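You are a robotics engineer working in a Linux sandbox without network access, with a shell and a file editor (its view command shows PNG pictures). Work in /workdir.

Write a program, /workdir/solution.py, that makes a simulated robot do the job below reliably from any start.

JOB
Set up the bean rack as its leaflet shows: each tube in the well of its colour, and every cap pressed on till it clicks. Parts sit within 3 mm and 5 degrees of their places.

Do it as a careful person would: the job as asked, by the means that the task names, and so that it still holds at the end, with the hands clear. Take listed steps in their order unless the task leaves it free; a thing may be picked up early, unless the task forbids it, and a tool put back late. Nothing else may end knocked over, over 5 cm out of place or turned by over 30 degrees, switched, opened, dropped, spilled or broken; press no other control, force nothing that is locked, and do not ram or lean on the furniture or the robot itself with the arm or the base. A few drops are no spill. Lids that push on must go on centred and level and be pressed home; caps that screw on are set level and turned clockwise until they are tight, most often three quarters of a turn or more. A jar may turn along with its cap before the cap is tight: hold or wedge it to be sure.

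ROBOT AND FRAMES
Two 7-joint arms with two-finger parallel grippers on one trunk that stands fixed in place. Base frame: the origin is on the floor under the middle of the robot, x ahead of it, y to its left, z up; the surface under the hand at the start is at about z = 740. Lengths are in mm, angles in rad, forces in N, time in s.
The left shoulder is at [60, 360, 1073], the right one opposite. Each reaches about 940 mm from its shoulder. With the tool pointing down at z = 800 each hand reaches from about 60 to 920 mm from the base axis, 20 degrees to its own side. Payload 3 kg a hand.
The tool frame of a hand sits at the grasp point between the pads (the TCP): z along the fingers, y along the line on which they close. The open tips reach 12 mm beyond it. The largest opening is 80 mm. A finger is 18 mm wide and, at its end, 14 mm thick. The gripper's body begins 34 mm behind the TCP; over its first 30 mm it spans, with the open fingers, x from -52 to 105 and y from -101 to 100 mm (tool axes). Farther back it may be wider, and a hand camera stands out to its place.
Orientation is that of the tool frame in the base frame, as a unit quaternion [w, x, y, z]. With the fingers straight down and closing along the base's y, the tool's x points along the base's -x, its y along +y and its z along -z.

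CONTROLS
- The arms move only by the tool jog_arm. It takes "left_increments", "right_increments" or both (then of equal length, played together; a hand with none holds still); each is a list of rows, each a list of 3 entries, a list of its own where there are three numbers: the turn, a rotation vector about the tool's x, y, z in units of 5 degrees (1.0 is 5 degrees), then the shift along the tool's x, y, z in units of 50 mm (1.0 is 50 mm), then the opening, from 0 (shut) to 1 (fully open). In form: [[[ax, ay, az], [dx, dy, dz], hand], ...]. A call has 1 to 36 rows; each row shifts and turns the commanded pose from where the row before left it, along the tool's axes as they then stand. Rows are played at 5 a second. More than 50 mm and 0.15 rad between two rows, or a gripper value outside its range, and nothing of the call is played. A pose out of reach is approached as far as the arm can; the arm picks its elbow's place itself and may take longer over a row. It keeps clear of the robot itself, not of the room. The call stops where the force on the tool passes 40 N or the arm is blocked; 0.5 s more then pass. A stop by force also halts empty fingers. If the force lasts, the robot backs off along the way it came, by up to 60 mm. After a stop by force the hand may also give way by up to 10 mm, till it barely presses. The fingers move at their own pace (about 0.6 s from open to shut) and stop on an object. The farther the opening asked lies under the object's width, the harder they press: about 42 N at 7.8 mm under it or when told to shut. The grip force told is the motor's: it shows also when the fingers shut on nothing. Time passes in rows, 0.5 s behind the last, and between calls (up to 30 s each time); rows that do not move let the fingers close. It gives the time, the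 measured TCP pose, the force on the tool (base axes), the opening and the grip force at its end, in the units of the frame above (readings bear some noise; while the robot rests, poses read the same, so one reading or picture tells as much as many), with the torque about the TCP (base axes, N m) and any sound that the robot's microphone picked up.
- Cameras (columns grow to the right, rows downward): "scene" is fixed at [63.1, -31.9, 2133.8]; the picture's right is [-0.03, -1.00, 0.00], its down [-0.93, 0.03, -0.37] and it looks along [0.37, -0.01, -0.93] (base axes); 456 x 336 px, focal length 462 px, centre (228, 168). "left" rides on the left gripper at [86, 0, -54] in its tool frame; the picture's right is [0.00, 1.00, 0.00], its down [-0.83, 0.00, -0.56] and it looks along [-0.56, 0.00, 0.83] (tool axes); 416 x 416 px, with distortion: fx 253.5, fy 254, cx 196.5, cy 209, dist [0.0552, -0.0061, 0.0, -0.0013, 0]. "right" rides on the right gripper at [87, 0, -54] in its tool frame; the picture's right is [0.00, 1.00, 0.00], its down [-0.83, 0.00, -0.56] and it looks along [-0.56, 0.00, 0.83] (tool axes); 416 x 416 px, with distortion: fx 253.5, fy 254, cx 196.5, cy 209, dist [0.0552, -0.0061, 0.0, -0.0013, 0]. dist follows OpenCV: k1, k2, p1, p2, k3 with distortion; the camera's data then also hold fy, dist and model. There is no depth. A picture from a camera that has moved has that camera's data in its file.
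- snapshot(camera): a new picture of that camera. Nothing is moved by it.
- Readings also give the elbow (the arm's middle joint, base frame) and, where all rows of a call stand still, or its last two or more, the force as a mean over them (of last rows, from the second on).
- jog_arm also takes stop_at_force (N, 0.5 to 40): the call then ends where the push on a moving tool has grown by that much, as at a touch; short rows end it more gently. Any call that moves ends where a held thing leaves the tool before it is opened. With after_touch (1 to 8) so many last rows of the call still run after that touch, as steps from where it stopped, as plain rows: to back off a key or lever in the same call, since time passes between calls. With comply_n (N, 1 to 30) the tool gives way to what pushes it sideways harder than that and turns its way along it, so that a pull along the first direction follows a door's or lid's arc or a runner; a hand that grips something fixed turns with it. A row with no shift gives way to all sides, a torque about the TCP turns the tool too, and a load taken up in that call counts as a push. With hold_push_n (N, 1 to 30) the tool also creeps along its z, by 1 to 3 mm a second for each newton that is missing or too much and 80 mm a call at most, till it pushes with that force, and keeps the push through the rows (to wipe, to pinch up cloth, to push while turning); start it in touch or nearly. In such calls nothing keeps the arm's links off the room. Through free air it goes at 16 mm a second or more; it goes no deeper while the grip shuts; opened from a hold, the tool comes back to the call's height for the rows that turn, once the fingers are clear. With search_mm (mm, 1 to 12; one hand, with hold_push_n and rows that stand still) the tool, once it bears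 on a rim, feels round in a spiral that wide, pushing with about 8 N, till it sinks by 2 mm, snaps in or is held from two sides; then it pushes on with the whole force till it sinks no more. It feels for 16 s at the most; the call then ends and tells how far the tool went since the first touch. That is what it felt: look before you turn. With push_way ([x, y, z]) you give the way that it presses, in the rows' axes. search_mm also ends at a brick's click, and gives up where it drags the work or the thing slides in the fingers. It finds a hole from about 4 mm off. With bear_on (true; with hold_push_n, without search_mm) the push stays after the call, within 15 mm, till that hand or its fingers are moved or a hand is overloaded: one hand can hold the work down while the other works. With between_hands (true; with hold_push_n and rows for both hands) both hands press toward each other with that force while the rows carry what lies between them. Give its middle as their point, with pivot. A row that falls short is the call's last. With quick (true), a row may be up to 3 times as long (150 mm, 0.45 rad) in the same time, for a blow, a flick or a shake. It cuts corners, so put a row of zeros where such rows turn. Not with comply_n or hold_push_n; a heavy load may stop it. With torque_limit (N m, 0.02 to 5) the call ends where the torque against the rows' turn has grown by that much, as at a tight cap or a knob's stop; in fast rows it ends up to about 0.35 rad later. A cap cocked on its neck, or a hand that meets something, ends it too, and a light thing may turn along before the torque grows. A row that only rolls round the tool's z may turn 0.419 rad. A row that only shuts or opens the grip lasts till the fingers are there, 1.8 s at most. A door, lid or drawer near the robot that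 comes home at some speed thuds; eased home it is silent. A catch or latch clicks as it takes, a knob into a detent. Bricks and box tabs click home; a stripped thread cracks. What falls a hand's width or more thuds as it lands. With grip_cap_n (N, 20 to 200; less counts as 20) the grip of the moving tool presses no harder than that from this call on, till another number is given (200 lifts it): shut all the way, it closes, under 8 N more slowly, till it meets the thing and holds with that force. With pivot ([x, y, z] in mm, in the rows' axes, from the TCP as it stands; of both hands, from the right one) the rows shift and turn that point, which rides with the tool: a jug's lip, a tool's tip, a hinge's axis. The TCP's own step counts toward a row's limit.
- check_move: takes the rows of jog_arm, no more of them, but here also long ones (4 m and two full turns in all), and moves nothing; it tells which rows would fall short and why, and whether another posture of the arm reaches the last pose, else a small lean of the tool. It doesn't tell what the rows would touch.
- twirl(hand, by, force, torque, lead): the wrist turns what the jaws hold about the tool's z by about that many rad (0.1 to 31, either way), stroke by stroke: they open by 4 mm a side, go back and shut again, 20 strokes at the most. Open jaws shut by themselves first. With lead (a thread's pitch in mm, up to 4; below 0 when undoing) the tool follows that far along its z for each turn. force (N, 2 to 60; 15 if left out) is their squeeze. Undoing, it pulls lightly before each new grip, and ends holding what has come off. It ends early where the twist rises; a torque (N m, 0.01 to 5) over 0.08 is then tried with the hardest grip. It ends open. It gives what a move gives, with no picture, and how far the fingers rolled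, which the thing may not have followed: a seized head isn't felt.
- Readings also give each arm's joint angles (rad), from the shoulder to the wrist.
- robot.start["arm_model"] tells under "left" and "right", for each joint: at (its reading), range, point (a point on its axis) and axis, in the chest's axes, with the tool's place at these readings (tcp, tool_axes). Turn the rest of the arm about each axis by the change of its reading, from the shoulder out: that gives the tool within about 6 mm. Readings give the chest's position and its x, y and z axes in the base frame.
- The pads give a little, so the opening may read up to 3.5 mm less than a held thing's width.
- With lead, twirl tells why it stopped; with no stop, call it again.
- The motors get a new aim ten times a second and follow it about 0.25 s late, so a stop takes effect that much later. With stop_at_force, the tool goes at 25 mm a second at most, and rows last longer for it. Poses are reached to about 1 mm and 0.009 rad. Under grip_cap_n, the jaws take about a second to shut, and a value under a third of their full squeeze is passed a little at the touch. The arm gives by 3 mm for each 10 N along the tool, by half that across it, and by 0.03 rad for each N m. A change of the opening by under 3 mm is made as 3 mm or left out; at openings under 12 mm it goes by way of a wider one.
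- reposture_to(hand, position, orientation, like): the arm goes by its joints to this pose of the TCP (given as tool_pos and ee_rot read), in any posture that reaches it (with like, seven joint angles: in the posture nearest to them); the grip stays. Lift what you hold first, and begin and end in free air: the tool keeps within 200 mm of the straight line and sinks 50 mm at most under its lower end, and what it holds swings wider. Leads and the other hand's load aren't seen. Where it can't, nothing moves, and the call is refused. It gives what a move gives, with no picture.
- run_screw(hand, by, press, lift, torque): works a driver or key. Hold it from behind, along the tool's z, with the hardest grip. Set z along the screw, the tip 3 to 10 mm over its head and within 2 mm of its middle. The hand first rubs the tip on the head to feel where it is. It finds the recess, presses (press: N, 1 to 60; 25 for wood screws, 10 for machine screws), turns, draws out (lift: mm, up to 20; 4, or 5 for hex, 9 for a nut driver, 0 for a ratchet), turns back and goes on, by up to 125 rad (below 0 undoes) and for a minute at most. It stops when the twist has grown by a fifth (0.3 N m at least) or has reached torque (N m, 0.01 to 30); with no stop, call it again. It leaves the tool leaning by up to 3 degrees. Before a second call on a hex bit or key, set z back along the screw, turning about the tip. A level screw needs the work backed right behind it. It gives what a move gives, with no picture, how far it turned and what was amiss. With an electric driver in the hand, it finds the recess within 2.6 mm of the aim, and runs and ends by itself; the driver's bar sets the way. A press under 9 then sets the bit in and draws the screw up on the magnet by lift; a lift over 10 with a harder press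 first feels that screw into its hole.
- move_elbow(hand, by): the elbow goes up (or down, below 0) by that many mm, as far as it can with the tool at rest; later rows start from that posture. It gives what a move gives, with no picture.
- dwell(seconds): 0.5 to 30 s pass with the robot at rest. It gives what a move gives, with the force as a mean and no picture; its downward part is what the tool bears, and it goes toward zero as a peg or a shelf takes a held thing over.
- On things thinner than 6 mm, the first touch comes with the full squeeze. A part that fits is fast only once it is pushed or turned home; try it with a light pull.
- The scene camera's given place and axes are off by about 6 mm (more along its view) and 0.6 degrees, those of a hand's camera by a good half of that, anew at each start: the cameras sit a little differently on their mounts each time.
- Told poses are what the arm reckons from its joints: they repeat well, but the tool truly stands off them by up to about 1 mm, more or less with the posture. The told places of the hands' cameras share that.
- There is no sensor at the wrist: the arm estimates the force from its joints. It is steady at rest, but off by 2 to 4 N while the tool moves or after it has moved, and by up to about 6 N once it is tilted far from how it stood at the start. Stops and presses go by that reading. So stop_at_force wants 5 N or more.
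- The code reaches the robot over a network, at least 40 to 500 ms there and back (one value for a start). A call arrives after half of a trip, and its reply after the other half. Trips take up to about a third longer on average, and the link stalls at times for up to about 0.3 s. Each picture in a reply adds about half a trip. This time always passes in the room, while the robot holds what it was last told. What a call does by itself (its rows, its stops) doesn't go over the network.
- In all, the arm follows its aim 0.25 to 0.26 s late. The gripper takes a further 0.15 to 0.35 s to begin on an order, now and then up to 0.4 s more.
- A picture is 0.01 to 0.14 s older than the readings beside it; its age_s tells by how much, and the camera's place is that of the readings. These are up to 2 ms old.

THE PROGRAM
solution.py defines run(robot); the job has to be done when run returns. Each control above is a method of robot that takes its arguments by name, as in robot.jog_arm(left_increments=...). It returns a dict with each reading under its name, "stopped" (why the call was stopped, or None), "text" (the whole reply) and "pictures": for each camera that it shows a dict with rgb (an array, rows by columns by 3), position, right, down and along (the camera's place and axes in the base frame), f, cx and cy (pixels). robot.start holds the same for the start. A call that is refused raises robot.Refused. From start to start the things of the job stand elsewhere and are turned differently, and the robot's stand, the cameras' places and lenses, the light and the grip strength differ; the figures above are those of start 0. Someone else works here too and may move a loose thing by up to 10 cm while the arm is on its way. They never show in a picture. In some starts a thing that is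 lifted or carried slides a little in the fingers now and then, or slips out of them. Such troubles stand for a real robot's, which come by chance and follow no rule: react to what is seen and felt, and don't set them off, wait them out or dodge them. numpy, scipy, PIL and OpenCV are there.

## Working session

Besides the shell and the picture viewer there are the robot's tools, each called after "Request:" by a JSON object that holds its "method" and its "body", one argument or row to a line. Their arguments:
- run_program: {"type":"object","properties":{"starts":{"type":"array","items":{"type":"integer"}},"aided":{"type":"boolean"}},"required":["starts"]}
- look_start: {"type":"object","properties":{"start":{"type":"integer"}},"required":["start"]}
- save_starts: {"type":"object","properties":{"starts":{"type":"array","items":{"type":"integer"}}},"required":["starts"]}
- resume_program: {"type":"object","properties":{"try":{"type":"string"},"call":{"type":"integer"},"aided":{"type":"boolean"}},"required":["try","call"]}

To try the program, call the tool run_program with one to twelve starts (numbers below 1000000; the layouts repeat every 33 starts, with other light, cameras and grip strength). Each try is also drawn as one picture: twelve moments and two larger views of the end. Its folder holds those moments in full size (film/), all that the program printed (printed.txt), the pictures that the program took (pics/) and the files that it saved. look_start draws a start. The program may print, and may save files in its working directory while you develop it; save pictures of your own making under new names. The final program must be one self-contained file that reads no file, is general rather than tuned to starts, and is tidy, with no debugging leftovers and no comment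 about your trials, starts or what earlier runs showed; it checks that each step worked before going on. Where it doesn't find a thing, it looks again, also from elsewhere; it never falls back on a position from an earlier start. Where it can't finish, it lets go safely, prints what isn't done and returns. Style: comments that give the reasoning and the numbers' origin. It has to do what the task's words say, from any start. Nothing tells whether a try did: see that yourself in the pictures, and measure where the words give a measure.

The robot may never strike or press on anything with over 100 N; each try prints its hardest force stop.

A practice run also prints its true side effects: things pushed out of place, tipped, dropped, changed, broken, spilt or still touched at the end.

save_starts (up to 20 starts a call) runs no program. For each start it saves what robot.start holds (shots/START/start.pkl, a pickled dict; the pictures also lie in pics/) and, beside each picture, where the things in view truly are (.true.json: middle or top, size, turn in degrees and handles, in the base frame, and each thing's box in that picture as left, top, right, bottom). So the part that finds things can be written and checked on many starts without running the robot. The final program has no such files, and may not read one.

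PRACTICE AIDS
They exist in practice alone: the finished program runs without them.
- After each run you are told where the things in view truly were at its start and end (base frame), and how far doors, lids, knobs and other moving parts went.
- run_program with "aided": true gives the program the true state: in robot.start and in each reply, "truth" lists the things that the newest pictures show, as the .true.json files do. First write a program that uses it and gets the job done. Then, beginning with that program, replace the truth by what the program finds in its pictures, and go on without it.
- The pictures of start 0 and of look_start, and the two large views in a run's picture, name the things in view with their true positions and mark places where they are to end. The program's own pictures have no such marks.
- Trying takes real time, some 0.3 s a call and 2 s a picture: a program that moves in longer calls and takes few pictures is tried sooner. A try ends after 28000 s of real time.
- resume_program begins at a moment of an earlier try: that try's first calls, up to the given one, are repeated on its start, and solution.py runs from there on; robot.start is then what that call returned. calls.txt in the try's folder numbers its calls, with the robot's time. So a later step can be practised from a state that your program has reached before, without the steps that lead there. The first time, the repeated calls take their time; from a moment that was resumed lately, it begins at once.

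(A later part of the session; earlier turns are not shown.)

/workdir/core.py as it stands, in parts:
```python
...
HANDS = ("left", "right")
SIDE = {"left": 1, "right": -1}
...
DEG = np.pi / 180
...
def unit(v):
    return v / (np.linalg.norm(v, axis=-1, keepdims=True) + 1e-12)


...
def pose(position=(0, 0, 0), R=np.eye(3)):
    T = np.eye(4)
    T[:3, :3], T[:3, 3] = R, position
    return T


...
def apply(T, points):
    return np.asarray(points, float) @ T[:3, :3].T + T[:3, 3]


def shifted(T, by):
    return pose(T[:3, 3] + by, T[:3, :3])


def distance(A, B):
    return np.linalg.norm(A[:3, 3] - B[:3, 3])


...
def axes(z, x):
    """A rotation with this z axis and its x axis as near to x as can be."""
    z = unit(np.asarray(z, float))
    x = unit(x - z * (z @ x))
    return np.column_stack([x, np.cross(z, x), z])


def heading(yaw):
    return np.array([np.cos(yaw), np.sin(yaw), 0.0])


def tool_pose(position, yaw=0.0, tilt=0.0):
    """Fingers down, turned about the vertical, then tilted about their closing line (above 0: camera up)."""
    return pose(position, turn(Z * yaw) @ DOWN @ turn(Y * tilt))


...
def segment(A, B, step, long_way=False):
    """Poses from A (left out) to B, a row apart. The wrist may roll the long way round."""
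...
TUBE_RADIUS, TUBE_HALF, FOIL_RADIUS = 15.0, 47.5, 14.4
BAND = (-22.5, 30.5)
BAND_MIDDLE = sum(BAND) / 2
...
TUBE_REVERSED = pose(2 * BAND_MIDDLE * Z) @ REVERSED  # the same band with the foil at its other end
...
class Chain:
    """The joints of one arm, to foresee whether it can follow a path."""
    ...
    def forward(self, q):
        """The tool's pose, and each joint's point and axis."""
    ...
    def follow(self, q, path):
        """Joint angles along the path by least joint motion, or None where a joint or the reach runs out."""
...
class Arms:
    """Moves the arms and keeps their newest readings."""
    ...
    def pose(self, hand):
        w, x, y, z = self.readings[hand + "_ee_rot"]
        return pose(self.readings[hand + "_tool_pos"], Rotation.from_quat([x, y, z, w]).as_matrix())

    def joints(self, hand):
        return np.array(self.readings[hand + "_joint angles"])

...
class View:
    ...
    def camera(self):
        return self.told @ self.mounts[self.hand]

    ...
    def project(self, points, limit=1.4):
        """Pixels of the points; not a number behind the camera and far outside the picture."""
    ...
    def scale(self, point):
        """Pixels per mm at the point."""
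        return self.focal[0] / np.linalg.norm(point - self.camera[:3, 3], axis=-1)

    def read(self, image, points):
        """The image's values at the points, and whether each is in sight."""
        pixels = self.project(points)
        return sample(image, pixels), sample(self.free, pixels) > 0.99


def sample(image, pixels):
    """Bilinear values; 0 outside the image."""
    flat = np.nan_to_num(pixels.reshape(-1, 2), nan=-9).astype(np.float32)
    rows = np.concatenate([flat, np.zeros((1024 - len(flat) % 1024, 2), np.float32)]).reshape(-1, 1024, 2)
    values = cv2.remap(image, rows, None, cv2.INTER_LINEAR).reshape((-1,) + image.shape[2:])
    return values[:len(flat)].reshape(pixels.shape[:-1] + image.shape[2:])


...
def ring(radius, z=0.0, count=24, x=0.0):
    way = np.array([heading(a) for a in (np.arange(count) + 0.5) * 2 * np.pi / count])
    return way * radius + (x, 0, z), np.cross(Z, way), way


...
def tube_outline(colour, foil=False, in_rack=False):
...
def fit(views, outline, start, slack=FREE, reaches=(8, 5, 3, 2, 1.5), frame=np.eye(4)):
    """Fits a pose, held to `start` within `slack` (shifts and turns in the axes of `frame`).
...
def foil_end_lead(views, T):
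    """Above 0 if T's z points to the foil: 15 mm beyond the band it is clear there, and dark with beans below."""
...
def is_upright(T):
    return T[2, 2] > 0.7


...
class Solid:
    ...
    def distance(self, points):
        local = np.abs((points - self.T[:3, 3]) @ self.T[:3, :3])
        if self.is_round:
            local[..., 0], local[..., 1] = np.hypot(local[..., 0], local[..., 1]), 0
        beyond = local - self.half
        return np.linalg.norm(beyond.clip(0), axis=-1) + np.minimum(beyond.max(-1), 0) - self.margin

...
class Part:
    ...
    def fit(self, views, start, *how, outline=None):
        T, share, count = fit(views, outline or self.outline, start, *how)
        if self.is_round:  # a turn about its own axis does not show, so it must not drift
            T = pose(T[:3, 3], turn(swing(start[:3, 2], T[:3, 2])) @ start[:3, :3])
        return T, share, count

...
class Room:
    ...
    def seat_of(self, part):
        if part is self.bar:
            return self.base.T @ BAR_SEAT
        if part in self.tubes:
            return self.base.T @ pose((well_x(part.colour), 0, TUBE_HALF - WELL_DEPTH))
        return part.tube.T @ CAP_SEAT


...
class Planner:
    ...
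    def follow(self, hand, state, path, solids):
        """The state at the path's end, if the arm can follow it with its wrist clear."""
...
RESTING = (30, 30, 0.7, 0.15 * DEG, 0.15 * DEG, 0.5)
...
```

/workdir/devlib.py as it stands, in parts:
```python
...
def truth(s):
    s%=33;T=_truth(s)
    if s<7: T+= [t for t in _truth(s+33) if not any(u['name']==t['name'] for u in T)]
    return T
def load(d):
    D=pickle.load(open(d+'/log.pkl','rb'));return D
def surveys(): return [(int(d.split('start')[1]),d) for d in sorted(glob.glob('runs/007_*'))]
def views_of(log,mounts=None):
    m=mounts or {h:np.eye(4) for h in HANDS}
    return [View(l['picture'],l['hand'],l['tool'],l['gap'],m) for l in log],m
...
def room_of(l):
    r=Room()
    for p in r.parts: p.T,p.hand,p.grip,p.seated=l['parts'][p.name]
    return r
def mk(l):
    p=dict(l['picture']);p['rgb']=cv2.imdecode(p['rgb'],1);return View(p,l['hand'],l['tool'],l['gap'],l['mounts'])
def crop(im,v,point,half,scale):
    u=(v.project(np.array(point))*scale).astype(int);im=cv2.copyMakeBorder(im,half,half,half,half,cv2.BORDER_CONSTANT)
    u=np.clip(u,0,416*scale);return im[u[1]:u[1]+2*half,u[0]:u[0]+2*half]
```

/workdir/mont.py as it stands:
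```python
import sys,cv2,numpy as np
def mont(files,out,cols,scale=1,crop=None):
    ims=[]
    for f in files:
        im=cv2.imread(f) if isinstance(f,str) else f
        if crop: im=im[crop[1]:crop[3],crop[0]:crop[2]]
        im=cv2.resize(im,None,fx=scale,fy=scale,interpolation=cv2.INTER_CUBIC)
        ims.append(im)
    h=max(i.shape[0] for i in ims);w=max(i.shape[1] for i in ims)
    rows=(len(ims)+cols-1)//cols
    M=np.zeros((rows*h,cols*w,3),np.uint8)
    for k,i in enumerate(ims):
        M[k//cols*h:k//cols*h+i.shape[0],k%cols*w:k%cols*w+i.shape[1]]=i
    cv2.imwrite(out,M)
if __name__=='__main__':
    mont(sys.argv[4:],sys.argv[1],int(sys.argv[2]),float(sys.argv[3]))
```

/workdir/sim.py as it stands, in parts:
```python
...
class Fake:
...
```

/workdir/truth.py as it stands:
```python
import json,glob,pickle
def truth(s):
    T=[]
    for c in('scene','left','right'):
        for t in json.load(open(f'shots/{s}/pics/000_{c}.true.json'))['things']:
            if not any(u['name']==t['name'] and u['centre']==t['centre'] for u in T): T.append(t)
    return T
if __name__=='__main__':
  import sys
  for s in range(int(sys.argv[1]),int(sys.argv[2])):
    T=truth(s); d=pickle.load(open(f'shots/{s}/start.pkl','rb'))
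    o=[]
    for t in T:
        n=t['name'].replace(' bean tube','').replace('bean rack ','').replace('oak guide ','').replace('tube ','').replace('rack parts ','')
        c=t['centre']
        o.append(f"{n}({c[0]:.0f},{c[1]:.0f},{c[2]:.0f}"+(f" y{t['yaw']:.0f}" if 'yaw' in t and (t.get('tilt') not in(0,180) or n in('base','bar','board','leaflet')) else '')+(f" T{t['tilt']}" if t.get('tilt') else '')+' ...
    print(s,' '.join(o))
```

```bash
cd /workdir && cat > t.py <<'E'
from sim import *
st=pickle.load(open('shots/0/start.pkl','rb'));a=Arms(Fake(st));C=a.chain['left']
print(C.forward(a.joints('left'))[1]);print(C.range.T)
np.set_printoptions(precision=2)
for pos,yaw in (((590,360,1120),-60),((590,360,1120),-90),((560,360,1100),-45),((520,360,1100),-45),((500,380,1100),-70)):
  for h in HANDS:
    s=SIDE[h];T=tool_pose((pos[0],pos[1]*s,pos[2]),yaw*s*DEG);tr=a.chain[h].follow(a.joints(h),segment(a.aim[h],T,30))
    print(pos,yaw,h,tr[-1],a.chain[h].forward(tr[-1])[1][3].round())
E
python3 t.py; cat data/sim_out.txt | cut -c1-420 | head -30
```

```text
[[  59.9  359.8 1073.1]
 [  59.9  359.8 1073.1]
 [  50.4  360.  1389. ]
 [ 132.8  358.8 1391.5]
 [ 515.4  353.2 1302.8]
 [ 515.4  353.2 1302.8]
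 [ 603.4  351.9 1195.9]]
[[-2.9 -1.7 -2.9  0.1 -2.9 -0.6 -3.6]
 [ 2.9  1.7  2.9  3.   2.9  3.1  2.1]]
(590, 360, 1120) -60 left [ 0.03 -0.09 -0.03  2.04 -0.    1.19 -1.04] [ 115.  361. 1395.]
(590, 360, 1120) -60 right [ 0.11 -0.09 -0.11  2.04 -0.01  1.18 -1.04] [ 115. -363. 1395.]
(590, 360, 1120) -90 left [ 0.05 -0.09 -0.04  2.04 -0.    1.19 -1.57] [ 115.  361. 1395.]
(590, 360, 1120) -90 right [ 0.13 -0.09 -0.13  2.04 -0.01  1.18 -1.56] [ 115. -363. 1395.]
(560, 360, 1100) -45 left [ 0.04 -0.16 -0.04  2.18 -0.01  1.12 -0.78] [  90.  362. 1398.]
(560, 360, 1100) -45 right [ 0.12 -0.17 -0.11  2.18 -0.02  1.12 -0.77] [  89. -366. 1398.]
(520, 360, 1100) -45 left [ 0.05 -0.28 -0.05  2.31 -0.02  1.12 -0.77] [  50.  365. 1400.]
(520, 360, 1100) -45 right [ 0.14 -0.29 -0.13  2.31 -0.04  1.12 -0.75] [  50. -372. 1399.]
(500, 380, 1100) -70 left [ 0.07 -0.35 -0.11  2.36 -0.04  1.12 -1.23] [  30.  371. 1398.]
(500, 380, 1100) -70 right [ 0.17 -0.35 -0.2   2.36 -0.07  1.13 -1.2 ] [  30. -382. 1398.]
0!! 56s bas:Ly-91l0c2>y-91l0c1@335,-2 gui:Ly-91l0c0x0>y-91l0c0 red:Ly-60l0c0>y-91l0c1 yel:Ly-45l0c0>y-91l0c0 gre:Ly-167l0c7>[y-90l45 y90l45c1]>y89l0c0 blu:Ly-45l0c0>y-106l0c1 NOPARK[-1.5  0.4  2.   2.5  0.6  0.5 -1.6]y-90l45 pur:Ly-180l12c7>[y-90l45 y90l45c2]>y104l12c1 cap:Ly-45l12c8>NOHAND cap:Ry60l0c0>y104l0c1 cap:Ry179l19c2>y119l12c1 cap:Ry60l0c0>y89l0c1 cap:Ry75l23c2>y74l12c1
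4!! 28s bas:Ry90l0c2>y90l0c0@385,-8 gui:Ry90l0c0x0>y90l0c0 red:Ly-90l0c0>y-90l0c0 yel:Ly-60l0c0>y-90l0c0 gre:Ly-60l0c0>y-90l0c0 blu:Ly-60l0c0>y-90l0c1 pur:Ly-60l0c0>y-105l0c1 cap:Ry180l25c3>y120l12c1 cap:Ry60l0c0>y90l0c1 cap:NOPICK cap:Ry45l0c0>y90l0c0 cap:Ry60l0c0>y90l0c1
8!! 108s bas:NOPICK gui:Ry91l0c0x0>y91l0c0 red:Ly-60l0c0>y-89l0c1(14s) yel:Ly-60l0c0>y-89l0c0(13s) gre:Ly-60l0c0>y-104l0c0(17s) blu:Ly-75l0c0>y-104l0c1(14s) pur:Ly-60l0c0>y-89l0c1(14s) cap:Ry45l0c0>y106l0c1(10s) cap:Ry45l0c0>y106l0c1(8s) cap:Ry45l0c0>y91l0c0 cap:Ry45l0c0>y91l0c0 cap:Ry60l0c0>y91l0c1
10!! 13s bas:NOPICK gui:Ly-90l0c0x25>y-90l0c0 red:Ly-45l0c0>y-75l0c0 yel:Ly-45l0c0>y-90l0c0 gre:Ly-45l0c0>y-90l0c0 blu:Ly87l0c7>[y-90l45 y90l45c1]>y90l0c0 pur:Ly-75l0c0>y-90l0c1 cap:Ry60l0c0>y90l0c1 cap:Ry75l0c0>y90l0c1 cap:Ry60l0c0>y90l0c0 cap:Ry90l23c2>y90l12c1 cap:Ry75l0c0>y75l0c0
12!! 40s bas:Ly-90l6c4>y-90l6c1@435,-0 gui:Ly-90l0c0x0>y-90l0c0 red:Ly-60l0c0>y-75l0c0 yel:Ly-93l24c25>NOHAND gre:Ly-60l0c0>y-90l0c0 blu:Ly-60l0c2>y-90l0c1 pur:Ly-95l12c31>NOHAND cap:Ry60l0c0>y90l0c1 cap:Ry166l26c2>y105l12c1 cap:Ry60l0c0>y90l0c0 R cap:Ry45l0c6>[y90l105 y-15l75c5]>y-75l0c1(14s) R cap:Ry90l18c1>y75l12c1
14!! 32s bas:Ly-89l0c2>y-89l0c1@385,21 gui:Ly-89l0c0x0>y-89l0c0 red:Ly-60l0c0>y-89l0c1 yel:NOPICK gre:Ly178l0c7>[y-90l45 y90l45c1]>y91l0c0 R blu:Ly179l12c10>[y-90l45 y90l45c2]>y76l12c0 NOPARK[ 2.3  0.  -1.5  2.6  0.4  0.4 -0.9]y76l12 pur:Ly-60l0c0>y-104l0c1 cap:Ry60l0c0>y106l0c2 cap:Ry167l25c2>y106l12c1 cap:Ry45l0c0>y91l0c1 cap:Ry60l0c0>y91l0c0 cap:Ry60l0c0>y91l0c0
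16!! 48s bas:Ly-87l0c2>y-90l0c6@305,-0(15s) gui:Ry90l0c0x0>y90l0c0 red:Ly-60l0c0>y-105l0c1 yel:Ry178l24c24>NOHAND gre:Ly-75l0c0>y-105l0c0 blu:Ly-75l0c0>y-90l0c1 NOPARK[-1.7  0.4  2.3  2.6  0.9  0.2 -2. ]y-100l45 pur:Ly-174l12c7>[y-100l45 y97l52c2]>y120l12c1 cap:Ry14l25c2>y75l12c1 cap:Ry76l26c3>y45l12c1 EXC Traceback (most recent call last):
  File "/workdir/sim.py", line 60, in one
    play(h,m.route);play(h,segment(a.aim[h],m.tool,30));p.T=m.tool@p.grip;p.hand=None;p.seated=True
                    ~~~~^^^^^^^^^^^^^^^^^^^^^^^^^^^^^^^
  File "/workdir/sim.py", line 32, in play
    if tr is None: raise Trouble('follow')
                   ^^^^^^^^^^^^^^^^^^^^^^^
core.Trouble: follow

25!! 46s bas:Ry-89l18c6>y91l18c1@383,-22 gui:Ry91l0c0x0>y91l0c0 red:Ly-60l0c0>y-104l0c2 yel:NOPICK gre:Ly-75l0c0>y-89l0c1 blu:Ly-45l24c4>y-89l24c1(13s) pur:Ly-60l0c0>y-89l0c0 cap:Ry30l0c0>y76l0c1 cap:Ry30l0c0>y91l0c0 cap:Ry60l0c0>y91l0c0 cap:Ry167l23c2>y106l12c1 cap:Ry75l0c0>y106l0c1
26!! 57s bas:Ly-90l0c2>y-90l0c0@335,-0 gui:Ly-90l0c0x0>y-90l0c0 red:Ly-60l0c0>y-90l0c1 yel:Ly-60l0c0>y-90l0c1 gre:Ly-79l12c8>[y110l60 y78l53c5]>y90l12c0(9s) blu:Ly-45l0c0>y-105l0c1 pur:Ly-103l0c7>[y-90l45 y90l45c1]>y90l0c1(8s) cap:Ry45l0c6>[y120l90 y-45l90c5]>y-75l0c1 R cap:Ry45l0c6>[y120l90 y-45l90c5]>y-75l0c0 cap:Ly-0l0c27>NOHAND cap:Ry60l0c0>y90l0c0 cap:Ry60l0c0>y90l0c1
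29!! 13s bas:Ly-90l25c7>y-90l25c2@335,25 gui:Ly-90l12c1x24>y-90l12c0 red:Ly-75l0c0>y-90l0c1 yel:Ly-60l0c0>y-90l0c1 gre:Ly-60l0c0>y-90l0c0 blu:Ly-75l0c0>y-105l0c1 R pur:Ly-180l12c8>[y-90l45 y90l45c2]>y105l12c1 EXC Traceback (most recent call last):
  File "/workdir/sim.py", line 61, in one
    play(h,segment(m.tool,shifted(m.tool,Z*75),30))
    ~~~~^^^^^^^^^^^^^^^^^^^^^^^^^^^^^^^^^^^^^^^^^^^
  File "/workdir/sim.py", line 32, in play
    if tr is None: raise Trouble('follow')
                   ^^^^^^^^^^^^^^^^^^^^^^^
core.Trouble: follow

30!! 15s bas:NOPICK gui:Ly-90l0c1x50>y-90l0c0 R red:Ly-180l0c7>[y-90l45 y90l45c1]>y90l0c1 R yel:Ly-60l0c0>y-90l0c0 gre:Ly-60l0c0>y-90l0c0 blu:Ly-60l0c0>y-90l0c1 pur:Ry75l0c0>y90l0c0 cap:Ry30l0c0>y105l0c1 cap:Ry45l0c0>y90l0c1 cap:Ry60l0c0>y90l0c0 cap:Ry166l26c2>y90l12c1 cap:Ry30l0c0>y90l0c0
31!! 34s bas:Ry91l0c2>y91l0c1@343,-20 gui:Ry91l0c0x0>y91l0c0 red:Ly-178l0c7>[y-90l45 y90l45c1]>y91l0c1 yel:Ly-60l0c0>y-89l0c0 gre:Ly3l0c7>[y-90l45 y90l45c1]>y91l0c0 R R blu:Ly4l12c7>[y-100l45 y70l63c2]>y76l0c1 pur:Ly179l24c24>NOHAND cap:Ry45l0c0>y106l0c1 cap:Ry60l0c0>y106l0c1 cap:Ry15l21c2>y76l12c1 cap:Ry1l10c3>y76l24c3 cap:Ry45l0c0>y91l0c1
```

```bash
cd /workdir && cat > t.py <<'E'
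from devlib import *
np.set_printoptions(precision=2)
E=[]
for d in sorted(glob.glob('runs/017_*'))[:8]:
    D=load(d);st=D['start'];chest=pose(st["chest position"],np.array(st["chest axes"]).T);C={h:Chain(st['arm_model'][h],chest) for h in HANDS}
    for h,q,T0,path,q1,r in D['jogs']:
        if r or len(path)<8: continue
        tr=C[h].follow(q,path)
        if tr is None: E.append((999,d[-2:],h,q,q1,q1,len(path),0,0,0));continue
        e0,e1,e2=[C[h].forward(x)[1][3] for x in (q,tr[-1],q1)]
        E.append((np.linalg.norm(e1-e2),d[-2:],h,q,tr[-1],q1,len(path),e0,e1,e2))
e=np.array([x[0] for x in E]);print(len(e),np.percentile(e,[50,75,90,95,98,100]))
E.sort(key=lambda x:-x[0])
for x in E[:14]: print(round(x[0]),*x[1:3],x[6],'\n  ',x[3],x[4],x[5],*[np.round(u) for u in x[7:]])
E
python3 t.py
```

```text
1365 [ 1.2   2.2   3.66  4.84  8.08 91.59]
92 67 left 18 
   [-1.38  0.57  1.9   2.52  0.36  0.44 -1.41] [-2.76  0.74  2.62  2.64 -0.37  1.2  -0.31] [-2.44  0.91  2.38  2.61 -0.59  1.33 -0.11] [ 165.  490. 1353.] [ -75.  458. 1354.] [ -66.  540. 1315.]
23 68 right 17 
   [-0.35  0.28  1.2   2.53 -0.5   0.56 -0.31] [-2.37  0.97  2.33  2.6  -0.66  1.37 -0.05] [-2.31  1.03  2.29  2.6  -0.71  1.42 -0.  ] [ 196. -328. 1368.] [ -61. -563. 1298.] [ -56. -581. 1284.]
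18 73 left 8 
   [ 0.04 -0.46  0.94  2.76  0.55  0.74  0.51] [-0.34  0.1   1.41  2.44 -0.16  0.7   1.19] [-0.17  0.05  1.24  2.44 -0.07  0.69  1.12] [ -38.  298. 1378.] [ 130.  298. 1386.] [ 114.  290. 1388.]
17 71 left 17 
   [-0.26  0.    1.31  2.46  0.    0.68  1.1 ] [-0.34 -0.65  0.12  2.65  0.08  1.14 -0.71] [-0.25 -0.65  0.05  2.65  0.03  1.13 -0.66] [ 101.  288. 1389.] [ -55.  309. 1374.] [ -60.  325. 1375.]
17 71 left 17 
   [-0.22  0.    1.27  2.46  0.    0.68  1.1 ] [-0.31 -0.65  0.1   2.65  0.07  1.13 -0.7 ] [-0.23 -0.65  0.02  2.66  0.01  1.13 -0.65] [ 101.  288. 1389.] [ -56.  314. 1375.] [ -62.  330. 1375.]
13 73 left 18 
   [-0.22  0.06  1.29  2.44 -0.09  0.69  1.14] [-0.3  -0.65  0.09  2.65  0.06  1.13 -0.69] [-0.24 -0.65  0.03  2.66  0.03  1.13 -0.66] [ 118.  292. 1387.] [ -57.  316. 1375.] [ -61.  328. 1375.]
12 73 left 18 
   [-0.23  0.06  1.3   2.43 -0.09  0.7   1.14] [-0.31 -0.65  0.09  2.65  0.06  1.13 -0.69] [-0.25 -0.65  0.04  2.66  0.03  1.13 -0.66] [ 119.  292. 1387.] [ -57.  315. 1375.] [ -62.  326. 1374.]
12 73 left 18 
   [-0.17  0.05  1.24  2.44 -0.07  0.69  1.12] [-0.29 -0.64  0.08  2.65  0.05  1.13 -0.69] [-0.23 -0.64  0.02  2.65  0.02  1.13 -0.66] [ 114.  290. 1388.] [ -57.  318. 1375.] [ -60.  330. 1376.]
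12 69 right 17 
   [ 0.    0.15  0.98  2.35 -0.2   0.71  1.12] [-0.28 -0.65  0.07  2.65  0.05  1.13 -0.68] [-0.23 -0.65  0.02  2.66  0.01  1.13 -0.65] [ 153. -291. 1378.] [ -58. -319. 1375.] [ -62. -330. 1374.]
12 69 right 13 
   [-0.68  0.42  0.91  1.83 -0.38  1.08 -1.2 ] [-0.84  0.3   1.35  2.1  -0.35  1.   -2.1 ] [-0.85  0.34  1.37  2.1  -0.39  1.02 -2.07] [ 237. -420. 1341.] [ 193. -388. 1370.] [ 200. -397. 1366.]
11 70 right 16 
   [ 0.07  0.21  0.72  2.46 -0.24  0.55 -0.58] [-0.48 -0.66  0.25  2.65  0.17  1.15 -0.79] [-0.43 -0.66  0.2   2.65  0.14  1.14 -0.77] [ 182. -297. 1369.] [ -47. -280. 1371.] [ -50. -291. 1372.]
11 73 right 17 
   [ 0.33  0.24  0.01  1.88 -0.01  1.02  1.3 ] [ 0.15 -0.68 -0.32  2.65 -0.22  1.15 -0.45] [ 0.2  -0.69 -0.36  2.65 -0.25  1.16 -0.41] [ 208. -310. 1360.] [ -72. -407. 1368.] [ -73. -417. 1366.]
11 73 right 17 
   [ 0.37  0.24 -0.04  1.89  0.01  1.01  1.29] [ 0.2  -0.69 -0.36  2.65 -0.25  1.16 -0.42] [ 0.24 -0.7  -0.4   2.64 -0.28  1.18 -0.39] [ 206. -307. 1360.] [ -72. -416. 1366.] [ -74. -427. 1364.]
11 73 left 18 
   [-0.25  0.07  1.31  2.43 -0.09  0.69  1.14] [-0.31 -0.65  0.09  2.65  0.06  1.13 -0.69] [-0.26 -0.65  0.05  2.66  0.03  1.13 -0.67] [ 120.  293. 1387.] [ -56.  315. 1375.] [ -61.  324. 1375.]
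```

```bash
cd /workdir && cat > t.py <<'E'
from devlib import *
from mont import mont
ims=[]
for d in ('runs/017_start72','runs/017_start69'):
    L=load(d)['log']
    k=[i for i,l in enumerate(L) if l['tag']=='release' and l['parts']['guide bar'][0] is not None and l['parts']['guide bar'][0][2,3]>790 and not l['parts']['guide bar'][3]]
    print(k,[ (t['name'],t['tilt']) for t in L[k[-1]]['truth'] if 'oak' in t['name']])
    ims.append(mk(L[k[-1]]).rgb[...,::-1].astype(np.uint8))
    k=[i for i,l in enumerate(L) if l['tag']=='tour'][-1];ims.append(mk(L[k]).rgb[...,::-1].astype(np.uint8))
L=load('runs/017_start77')['log']
for i,l in enumerate(L):
    if l['tag'] in('hand_over','release','line_up') and (l['parts']['green tube'][1] or l['tag']=='release' and l['parts']['yellow tube'][3] and not l['parts']['green tube'][3]): print(i,l['tag'],l['hand']);ims.append(mk(l).rgb[...,::-1].astype(np.uint8))
mont(ims[:8],'m.png',4,1)
E
python3 t.py
```

```text
[47] [('oak guide bar', 180)]
[20] [('oak guide bar', 0)]
60 hand_over left
61 hand_over right
62 line_up right
63 release right
```

View /workdir/m.png

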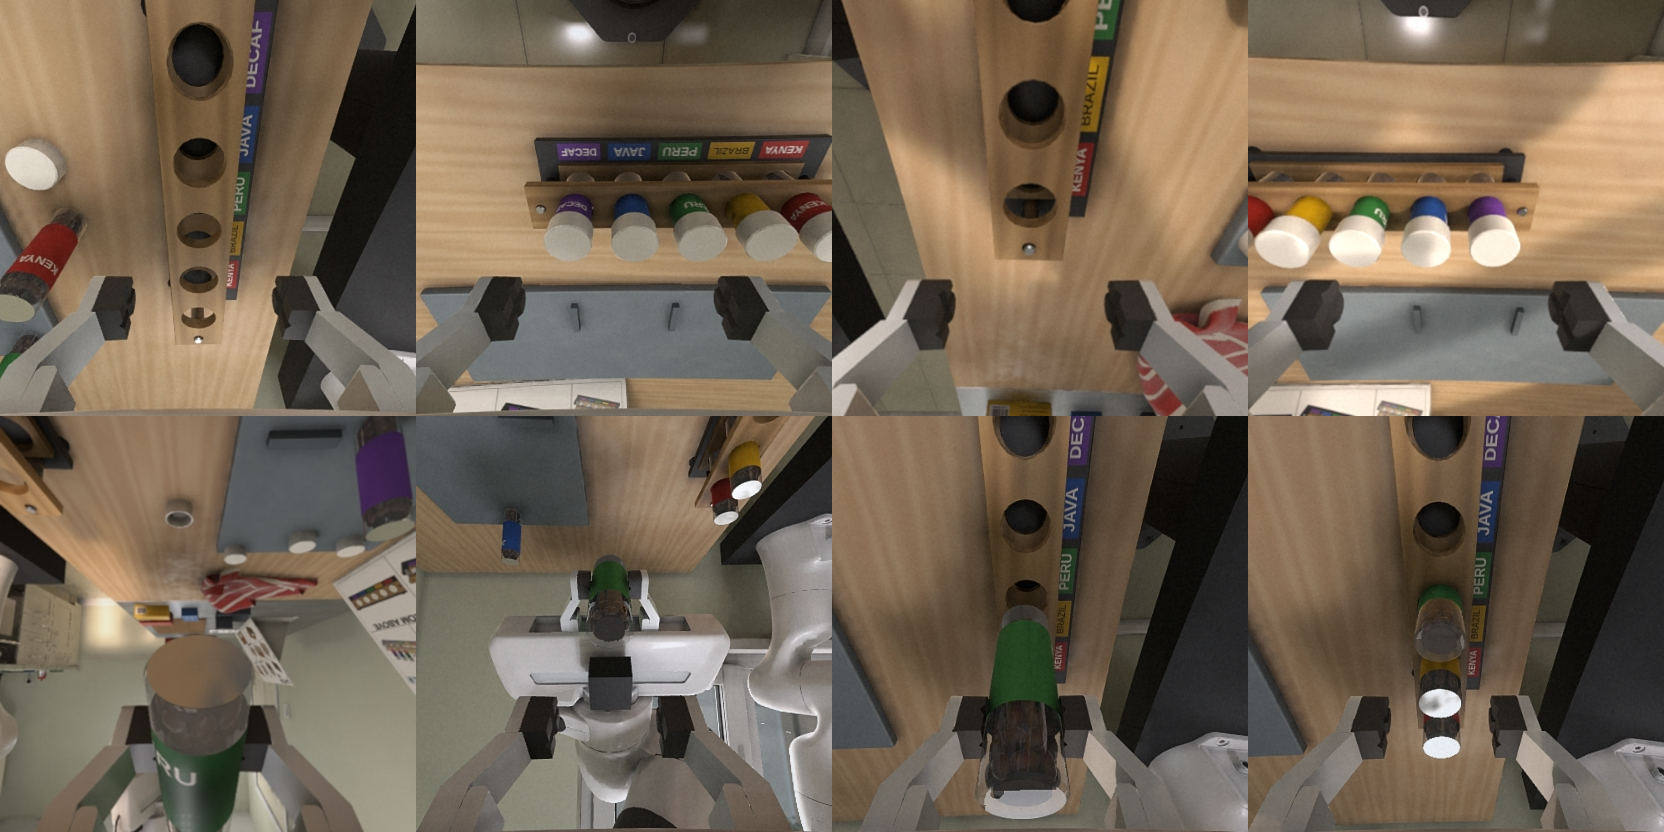

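```bash
cd /workdir && grep -n -A22 "step green" runs/017_start77/dbg.txt | cut -c1-150 | head -34; cat > t.py <<'E'
from devlib import *
out=[]
for d in sorted(glob.glob('runs/017_*')):
    L=load(d)['log'];o=[]
    for i,l in enumerate(L):
        if l['tag']!='release': continue
        r=room_of(l)
        for u in r.tubes:
            if u.T is not None and not u.seated and r.bar.seated and distance(u.T,r.seat_of(u))<12:
                v=mk(l);seat=r.seat_of(u)
                res=[u.fit([v],shifted(seat,Z*dz),(0.8,0.8,2,0.7*DEG,0.7*DEG,0.5*DEG),(3,2,1.5),outline=tube_outline(u.colour,in_rack=True)) for dz in (0,-8)]
                ring_=[]
                for dz in (0,-8):
                    ol=lambda eye:tube_outline(u.colour,in_rack=True)(eye)[2:3]
                    ring_.append(u.fit([v],shifted(seat,Z*dz),(0.8,0.8,1.5,0.7*DEG,0.7*DEG,0.5*DEG),(3,2,1.5),outline=ol))
                T=seat;pts=apply(T,np.vstack([ring(q,TUBE_HALF,8)[0] for q in (3,7,10)]));li=np.median(v.read(v.light,pts)[0])
                o.append(u.colour[0]+' '+' '.join(f"{x[0][2,3]-seat[2,3]:.0f}/{x[1]:.2f}" for x in ring_)+f" L{np.exp(li):.0f}")
    print(d[-2:],' | '.join(o))
E
python3 t.py
```

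```text
93:#167 t423 step green tube
94-    fit look_again v59 d[-1.  -0.2 -0.4] r[-0.  -0.1 -0.3] sh0.85 n46
95-    lead look_again 0.63
96-  #169 t431 close_on green tube left [539.9 104.6 768.8] y175 l0
97-    gap 29.4 grip [ 0.2  0.  -0.2] q [ 0.5  0.5 -0.   2.2  0.   0.4 -2.7]
98-  #173 t439 hand_over green tube
99-    fit see_grip v60 d[-0.1  0.1 -0.3] r[ 0.  -0.  -0.1] sh0.62 n13
100-    fit see_grip v60 d[ 1.4 -0.1 -1. ] r[ 0.   0.3 -0. ] sh0.62 n13
101-    lead hand_over 0.00
102-    fit hand_over v61 d[-0.7 -0.1  0.2] r[0.9 0.1 0.1] sh0.84 n50
103-  #177 t452 close_on green tube right [ 479.6  -23.1 1003.1] y91 l46
104-    gap 29.4 grip [ 0.5  0.  32.6] q [ 1.1 -0.  -0.5  2.4  1.2  0.7 -2. ]
105-    fit see_grip v62 d[ 0.5  0.5 -0. ] r[ 0.2 -0.6 -0. ] sh0.77 n60
106-    fit see_grip v62 d[0.4 0.5 0.4] r[ 0.3 -0.4 -0. ] sh0.77 n60
107-    fit see_seat v62 d[-1.1  0.3 -0.7] r[-0.1  0.   0.2] sh0.68 n126
108-  #185 t471 lower green tube
109-    -> True left [-0.3 -0.8 -5.9] [327.7  12.7 825.1] y90 l1
110-    fit see_on_rack v63 d[0.2 0.9 0.7] r[-0.9 -0.6  0. ] sh0.47 n64
111-    fit see_on_rack v63 d[ 0.2  0.9 -3.3] r[-0.9 -0.6  0. ] sh0.47 n64
112-    fit see_on_rack v63 d[ 0.2  0.8 -8.2] r[-0.9 -0.6  0. ] sh0.47 n64
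113-    fit see_on_rack v63 d[-0.5 -0.2  5.6] r[ 0.3 -0.3  0. ] sh0.14 n64
114-#191 t485 step blue tube
115-    fit look_again v64 d[ 0.2 -0.5 -0.7] r[-0.   0.2  4. ] sh0.86 n73
66 r -0/1.00 -10/0.18 L134 | y -1/0.82 -6/0.91 L129 | g -1/0.75 -7/0.75 L224 | b -0/0.73 -5/0.55 L109 | p -1/0.82 -6/0.73 L250
67 r -0/0.91 -10/0.30 L114 | y -1/0.91 -6/0.91 L115 | g 0/0.83 -7/0.18 L119 | b -0/0.73 -5/0.58 L122 | p -0/0.67 -6/0.50 L257
68 r -1/0.83 -6/0.83 L154 | y 0/0.83 -8/0.00 L261 | g -1/0.67 -6/0.75 L147 | b -0/0.73 -5/0.73 L148 | p -0/0.73 -5/0.73 L143
69 r -0/0.91 -5/0.82 L117 | y 0/1.00 -6/0.90 L88 | g 0/0.82 -10/0.45 L132 | b -1/0.73 -6/0.73 L124 | p 0/0.82 -5/0.45 L257
70 r -1/1.00 -6/1.00 L156 | y -1/0.91 -6/0.91 L143 | g -1/0.82 -6/0.82 L165 | b 0/0.67 -5/0.58 L149 | p -1/0.75 -6/0.83 L152
71 r -0/0.91 -5/0.82 L239 | y -2/0.83 -7/0.83 L118 | g -1/0.75 -6/0.83 L108 | b -1/0.73 -6/0.75 L114 | p -1/0.67 -6/0.83 L262
72 r 0/0.91 -5/0.64 L175 | y 0/0.82 -6/0.18 L249 | g -1/0.58 -6/0.82 L155 | b -1/0.73 -6/0.67 L145 | p -0/0.73 -5/0.73 L142
73 r -1/1.00 -6/1.00 L115 | y -1/0.82 -6/1.00 L117 | g -1/0.82 -6/0.82 L121 | b -1/0.73 -6/0.82 L111 | p -0/0.82 -5/0.82 L122
74 r -1/0.83 -6/0.83 L120 | y -0/1.00 -5/0.91 L120 | g -1/0.83 -6/0.83 L118 | b -1/0.67 -6/0.67 L122 | p -0/0.82 -6/0.91 L117
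75 r -1/0.82 -6/0.91 L263 | y -1/0.91 -6/1.00 L135 | g -1/0.67 -6/0.75 L122 | b -0/0.82 -5/0.82 L127 | p -0/0.73 -5/0.75 L118
76 r -0/1.00 -8/0.09 L161 | y -1/0.91 -6/1.00 L190 | g 0/0.83 -5/0.67 L155 | b -0/0.64 -5/0.25 L260 | p 0/0.82 -5/1.00 L117
77 r -1/0.83 -6/0.83 L110 | y -1/0.82 -5/0.91 L143 | g -0/0.00 -9/0.83 L66 | b -0/0.75 -5/0.75 L140 | p -1/0.73 -6/0.82 L150
```

```bash
cd /workdir && cat > t.py <<'E'
from devlib import *
from mont import mont
def leads(views,T):
    middle, axis, total, weight = apply(T, Z * BAND_MIDDLE), T[:3, 2], np.zeros(4), 0.02
    for view in views:
        side = unit(np.cross(axis, view.camera[:3, 3] - middle))
        front, levels, squareness,ok = np.cross(side, axis), [], 1,True
        for end in (1, -1):
            tip = middle + end * axis * (BAND[1] - BAND_MIDDLE + 15.5)
            slant = end * axis @ unit(view.camera[:3, 3] - tip)
            outermost = -front * np.clip(30 * slant, -11, 11)
            probes = np.array([tip + outermost + axis * along + side * across for along in (-2, 2) for across in (-6, 0, 6)])
            own=np.array([tip -end*axis*11+ front*13 + side * across for across in (-6, 0, 6)])
            r,s=view.read(view.red,probes);b,_=view.read(view.blue,probes);b0,s0=view.read(view.blue,own);ok&=s.all()
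            r0,_=view.read(view.red,own)
            levels.append(np.array([np.median(r),np.median(b),np.median(b)-np.median(b0),max(np.median(b)-np.median(b0),np.median(r)-np.median(r0))]))
            squareness *= 1 - slant ** 2
        if ok:
            share = (squareness * min(view.scale(middle), 1.5)) ** 2
            total, weight = total + share * (levels[0]-levels[1]), weight + share
    return total / weight
np.set_printoptions(precision=2)
R=[];ims=[]
for d in sorted(glob.glob('runs/017_*')):
    L=load(d)['log'];tour=[]
    for i,l in enumerate(L):
        if l['tag']=='take':
            v=mk(l)
            for t in l['truth']:
                if 'bean tube' in t['name'] and 60<t['tilt']<120 and np.linalg.norm(np.array(t['centre'])-apply(v.tool,Z*90))<45:
                    c=t['name'].split()[0];T=pose(t['centre'],axes(heading((t['yaw']-90)*DEG),Z));T,sh,n=fit([v],tube_outline(c),T,RESTING)
                    print(d[-2:],i,c,t['centre'],f"{sh:.2f}",leads([v],T));ims.append(crop(v.rgb[...,::-1].astype(np.uint8),v,T[:3,3],90,1))
mont(ims,'m.png',8,1.2)
for s,d in surveys():
    V,m=views_of(load(d)['log'])
    for t in truth(s):
        if 'bean tube' in t['name'] and t['tilt']>60:
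            c=t['name'].split()[0];T=pose(t['centre'],axes(heading((t['yaw']-90)*DEG),Z));T,sh,n=fit(V,tube_outline(c),T,RESTING);R.append(leads(V,T))
R=np.array(R);print(len(R),np.sort(R,0)[:4],np.median(R,0))
E
OMP_NUM_THREADS=1 python3 t.py
```

```text
66 44 green [442.0, 197.0, 755.0] 0.91 [ 0.01 -0.07 -0.03 -0.  ]
66 52 purple [827.0, 181.0, 755.0] 0.89 [-0.2  -0.11 -0.1  -0.11]
67 33 purple [441.0, -36.0, 755.0] 0.81 [0.15 0.03 0.07 0.1 ]
68 47 yellow [827.0, 82.0, 755.0] 0.90 [-0.11  0.01  0.07  0.01]
69 41 yellow [468.0, 115.0, 755.0] 0.98 [0.16 0.17 0.09 0.09]
69 58 yellow [526.0, 119.0, 755.0] 0.94 [0.11 0.01 0.17 0.17]
69 86 purple [699.0, 453.0, 755.0] 0.91 [-0.03 -0.08 -0.09 -0.03]
71 36 red [445.0, 97.0, 755.0] 0.94 [ 0.03  0.04 -0.33 -0.23]
72 51 yellow [836.0, 162.0, 755.0] 0.89 [0.23 0.21 0.17 0.17]
75 21 red [592.0, 402.0, 755.0] 0.94 [0.02 0.04 0.04 0.04]
75 26 yellow [835.0, 282.0, 755.0] 0.96 [0.04 0.04 0.15 0.15]
76 51 blue [739.0, 463.0, 755.0] 0.96 [0.04 0.04 0.09 0.09]
77 59 green [532.0, 106.0, 771.0] 0.39 [1.   0.75 0.29 0.26]
20 [[-0.63 -0.45 -0.38 -0.45]
 [-0.59 -0.44 -0.31 -0.29]
 [-0.33 -0.2  -0.23 -0.28]
 [-0.3  -0.16 -0.21 -0.25]] [ 0.04 -0.01  0.03  0.08]
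```

View /workdir/m.png

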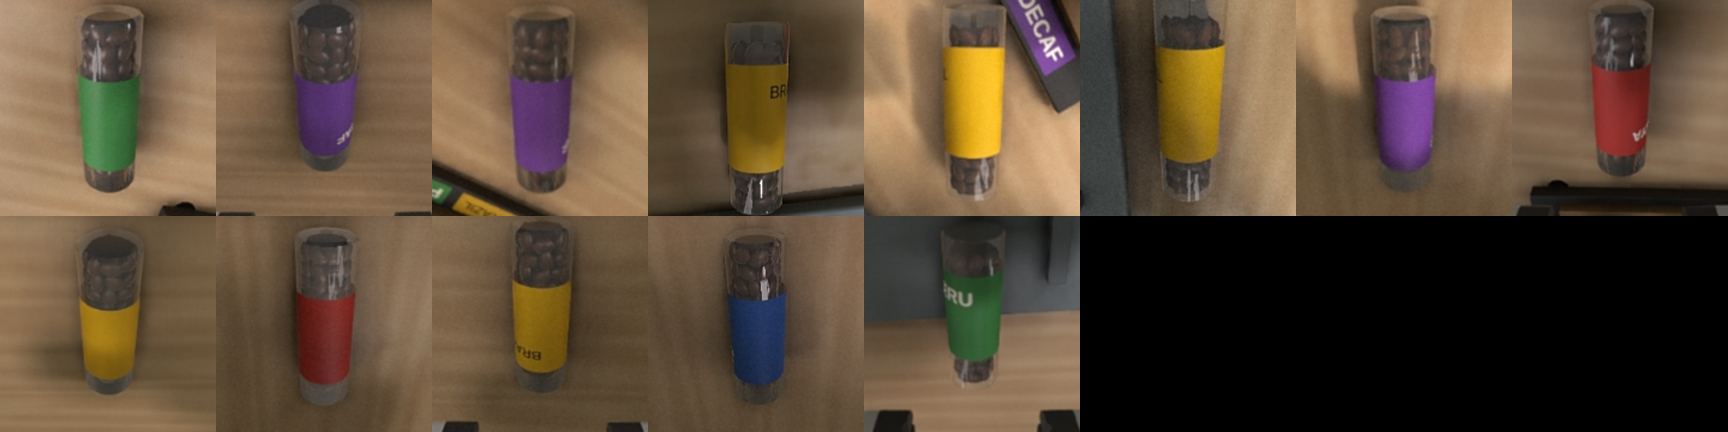

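```bash
cd /workdir && grep -h "lead " runs/017_*/dbg.txt | awk '{print $2,$3}' | tr '\n' ';'; cat > t.py <<'E'
from devlib import *
from mont import mont
ims=[]
for d in sorted(glob.glob('runs/017_*')):
    L=load(d)['log']
    for i,l in enumerate(L):
        if l['tag']=='take':
            v=mk(l);r=room_of(l)
            for u in r.tubes:
                if u.T is not None and not is_upright(u.T) and np.linalg.norm(u.T[:3,3]-apply(v.tool,Z*90))<45:
                    T,sh,n=u.fit([v],u.T,RESTING);print(d[-2:],i,u.colour,f"{sh:.2f} {foil_end_lead([v],T):.2f}",T[:3,2].round(1),[(t['yaw'],t['tilt']) for t in l['truth'] if u.colour+' bean' in t['name']])
                    # unroll
                    side=unit(np.cross(T[:3,2],v.camera[:3,3]-T[:3,3]));front=np.cross(side,T[:3,2])
                    a,b=np.mgrid[60:-52:-0.5,-22:22:0.5]
                    P=T[:3,3]+a[...,None]*T[:3,2]+b[...,None]*side+np.sqrt((13.5**2-b**2).clip(0))[...,None]*front
                    ims.append(sample(v.rgb,v.project(P))[...,::-1].astype(np.uint8))
mont(ims,'m.png',14,1.4)
E
OMP_NUM_THREADS=1 python3 t.py
```

```text
look_again 0.00;hand_over 0.00;look_again 0.21;hand_over 0.00;look_again 0.15;hand_over 0.00;look_again 0.11;hand_over 0.82;look_again 0.15;look_again 0.11;hand_over 0.60;look_again -0.04;hand_over 0.00;look_again -0.04;hand_over 0.00;look_again 0.21;hand_over 0.02;look_again 0.05;hand_over 0.00;look_again 0.03;hand_over 0.00;look_again 0.04;hand_over 0.00;look_again 0.63;hand_over 0.00;66 44 green 0.93 0.00 [-1.  -0.2 -0. ] [(-77.0, 90)]
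66 52 purple 0.86 0.21 [1. 0. 0.] [(-90.0, 90)]
67 33 purple 0.80 0.15 [-0.8 -0.6 -0. ] [(-56.0, 90)]
68 47 yellow 0.77 0.11 [ 1.  -0.1 -0. ] [(-98.0, 90)]
69 41 yellow 0.98 0.15 [-0.5 -0.8  0. ] [(-32.0, 90)]
69 58 yellow 0.94 0.11 [ 0. -1.  0.] [(2.0, 90)]
69 86 purple 0.89 -0.04 [ 0.  1. -0.] [(180.0, 90)]
71 36 red 0.89 -0.04 [-1.  -0.1 -0. ] [(94.0, 90)]
72 51 yellow 0.89 0.21 [ 1. -0. -0.] [(89.0, 90)]
75 21 red 0.96 0.05 [ 0.  1. -0.] [(180.0, 90)]
75 26 yellow 0.94 0.03 [ 1.  0. -0.] [(-89.0, 90)]
76 51 blue 0.91 0.04 [ 0.1  1.  -0. ] [(177.0, 90)]
77 59 green 0.85 0.63 [-1.   0.1 -0. ] [(-95.0, 90)]
```

View /workdir/m.png

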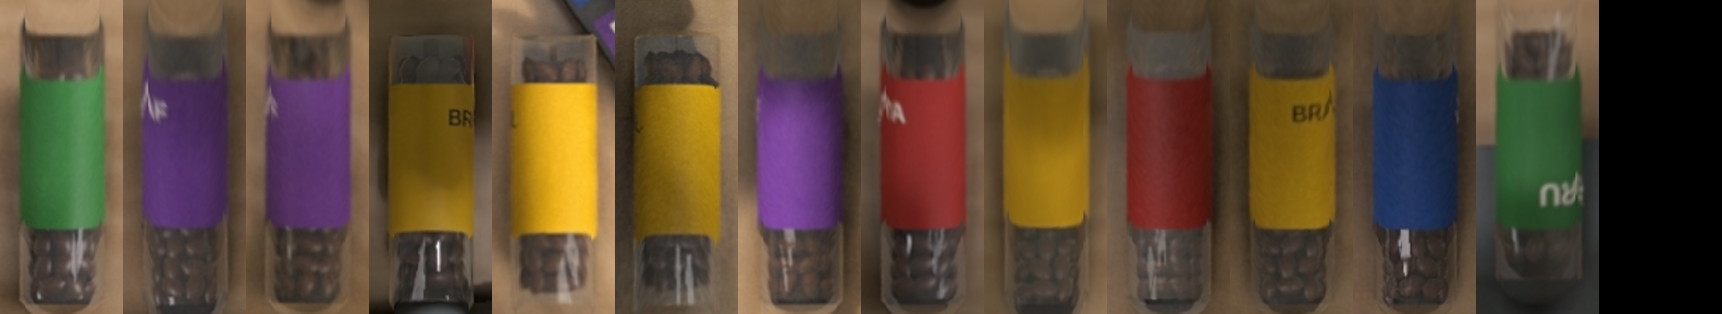

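```bash
cd /workdir && cat > t.py <<'E'
from devlib import *
def leads(views,T):
    middle, axis, total, weight = apply(T, Z * BAND_MIDDLE), T[:3, 2], np.zeros(5), 0.02
    for view in views:
        side = unit(np.cross(axis, view.camera[:3, 3] - middle))
        front, levels, squareness,ok = np.cross(side, axis), [], 1,True
        for end in (1, -1):
            tip = middle + end * axis * (BAND[1] - BAND_MIDDLE + 15.5)
            slant = end * axis @ unit(view.camera[:3, 3] - tip)
            outermost = -front * np.clip(30 * slant, -11, 11)
            probes = np.array([tip + outermost + axis * along + side * across for along in (-2, 2) for across in (-6, 0, 6)])
            own=np.array([tip -end*axis*10.5+ front*13 + side * across for across in (-6, 0, 6)])
            out=np.array([tip+outermost+side*a for a in (-21,21)])
            r,s=view.read(view.red,probes);b,_=view.read(view.blue,probes);b0,s0=view.read(view.blue,own);ok&=s.all()
            r0,_=view.read(view.red,own);rb=view.read(view.red,out)[0].mean();bb=view.read(view.blue,out)[0].mean()
            r,b,r0,b0=map(np.median,(r,b,r0,b0))
            levels.append(np.array([r,b,b-b0,r-rb,(r+b-rb-bb)/2]))
            squareness *= 1 - slant ** 2
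        if ok:
            share = (squareness * min(view.scale(middle), 1.5)) ** 2
            total, weight = total + share * (levels[0]-levels[1]), weight + share
    return total / weight
np.set_printoptions(precision=2)
R=[]
for s,d in surveys():
    if not any('bean tube' in t['name'] and t['tilt']>60 for t in truth(s)): continue
    V,m=views_of(load(d)['log'])
    for t in truth(s):
        if 'bean tube' in t['name'] and t['tilt']>60:
            c=t['name'].split()[0];T=pose(t['centre'],axes(heading((t['yaw']-90)*DEG),Z));T,sh,n=fit(V,tube_outline(c),T,(30,30,3,.3,.3,.5));x=leads(V,T);R.append(x*np.sign(x[0]))
for d in sorted(glob.glob('runs/017_*')):
    L=load(d)['log'];V=[]
    for i,l in enumerate(L):
        if l['tag']=='tour': V.append(l);continue
        if len(V)>8:
            W=[mk(x) for x in V];r=room_of(l)
            for u in r.tubes:
                if u.T is not None and not is_upright(u.T) and not u.hand:
                    x=leads(W,u.T)
                    if u.T[2,3]>760: print(d[-2:],i,u.colour,u.T[:3,3].round(),x)
                    else: R.append(x)
        V=[]
R=np.array(R);print(len(R));print(np.sort(R,0)[:5],np.median(R,0))
E
OMP_NUM_THREADS=1 python3 t.py
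```

```text
77 29 green [541. 105. 769.] [ 0.18  0.03 -0.07 -0.51 -0.42]
77 57 green [541. 105. 769.] [ 0.22 -0.2  -0.2  -0.28 -0.22]
41
[[ 0.02 -0.38 -0.87 -0.08 -0.17]
 [ 0.09 -0.07 -0.1  -0.07 -0.14]
 [ 0.11  0.03 -0.09 -0.06 -0.1 ]
 [ 0.14  0.06 -0.02 -0.03 -0.08]
 [ 0.15  0.06  0.07  0.02 -0.07]] [0.3  0.17 0.2  0.21 0.15]
```

```bash
cd /workdir && cat > t.py <<'E'
from devlib import *
def leads(views,T):
    middle, axis, total, weight = apply(T, Z * BAND_MIDDLE), T[:3, 2], 0, 0.02
    for view in views:
        side = unit(np.cross(axis, view.camera[:3, 3] - middle))
        front, levels, squareness,ok = np.cross(side, axis), [], 1,True
        for end in (1, -1):
            edge = middle + end * axis * (BAND[1] - BAND_MIDDLE)
            slant = end * axis @ unit(view.camera[:3, 3] - edge-end*axis*15)
            outermost = -front * np.clip(30 * slant, -11, 11)
            probes = np.array([[edge + outermost + end*axis * along + side * across  for across in (-6,-3, 0,3, 6)] for along in np.arange(0,33)])
            r,s=view.read(view.red,probes);b,_=view.read(view.blue,probes);ok&=s.all()
            levels.append(np.array([np.median(r,1),np.median(b,1)]))
            squareness *= 1 - slant ** 2
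        if ok:
            share = (squareness * min(view.scale(middle), 1.5)) ** 2
            total, weight = total + share * np.array(levels), weight + share
    return total / weight
np.set_printoptions(precision=2)
R=[]
for s,d in surveys():
    if not any('bean tube' in t['name'] and t['tilt']>60 for t in truth(s)): continue
    V,m=views_of(load(d)['log'])
    for t in truth(s):
        if 'bean tube' in t['name'] and t['tilt']>60:
            c=t['name'].split()[0];T=pose(t['centre'],axes(heading((t['yaw']-90)*DEG),Z));T,sh,n=fit(V,tube_outline(c),T,(30,30,3,.3,.3,.5))
            if foil_end_lead(V,T)<0: T=T@TUBE_REVERSED
            R.append((f'{s}{c[0]}',leads(V,T)))
for d in sorted(glob.glob('runs/017_*')):
    L=load(d)['log'];V=[]
    for i,l in enumerate(L):
        if l['tag']=='tour': V.append(l);continue
        if len(V)>8:
            W=[mk(x) for x in V];r=room_of(l)
            for u in r.tubes:
                if u.T is not None and not is_upright(u.T) and not u.hand:
                    R.append((d[-2:]+u.colour[0]+str(i),leads(W,u.T@TUBE_REVERSED if u.T[2,3]>760 else u.T)))
        V=[]
pickle.dump(R,open('data/prof.pkl','wb'))
A=np.array([r[1] for r in R]);A-=A[...,3:7].mean(-1,keepdims=True);np.set_printoptions(precision=2,linewidth=250)
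for c in (0,1):
    for e in (0,1): print(c,e,np.median(A[:,e,c,::2],0))
E
OMP_NUM_THREADS=1 python3 t.py
```

```text
0 0 [ 0.11  0.04 -0.   -0.    0.03  0.06  0.06  0.05  0.07  0.14  0.29  0.36  0.4   0.43  0.48  0.49  0.49]
0 1 [ 0.01  0.01  0.   -0.01  0.   -0.01 -0.02 -0.08 -0.11 -0.09 -0.04  0.04  0.19  0.24  0.26  0.21  0.25]
1 0 [ 0.01 -0.02 -0.01  0.02  0.07  0.14  0.13  0.11  0.11  0.13  0.2   0.25  0.25  0.26  0.27  0.29  0.31]
1 1 [ 0.01  0.01  0.   -0.    0.01  0.01 -0.01 -0.08 -0.09 -0.09 -0.06  0.01  0.09  0.08  0.09  0.08  0.09]
```

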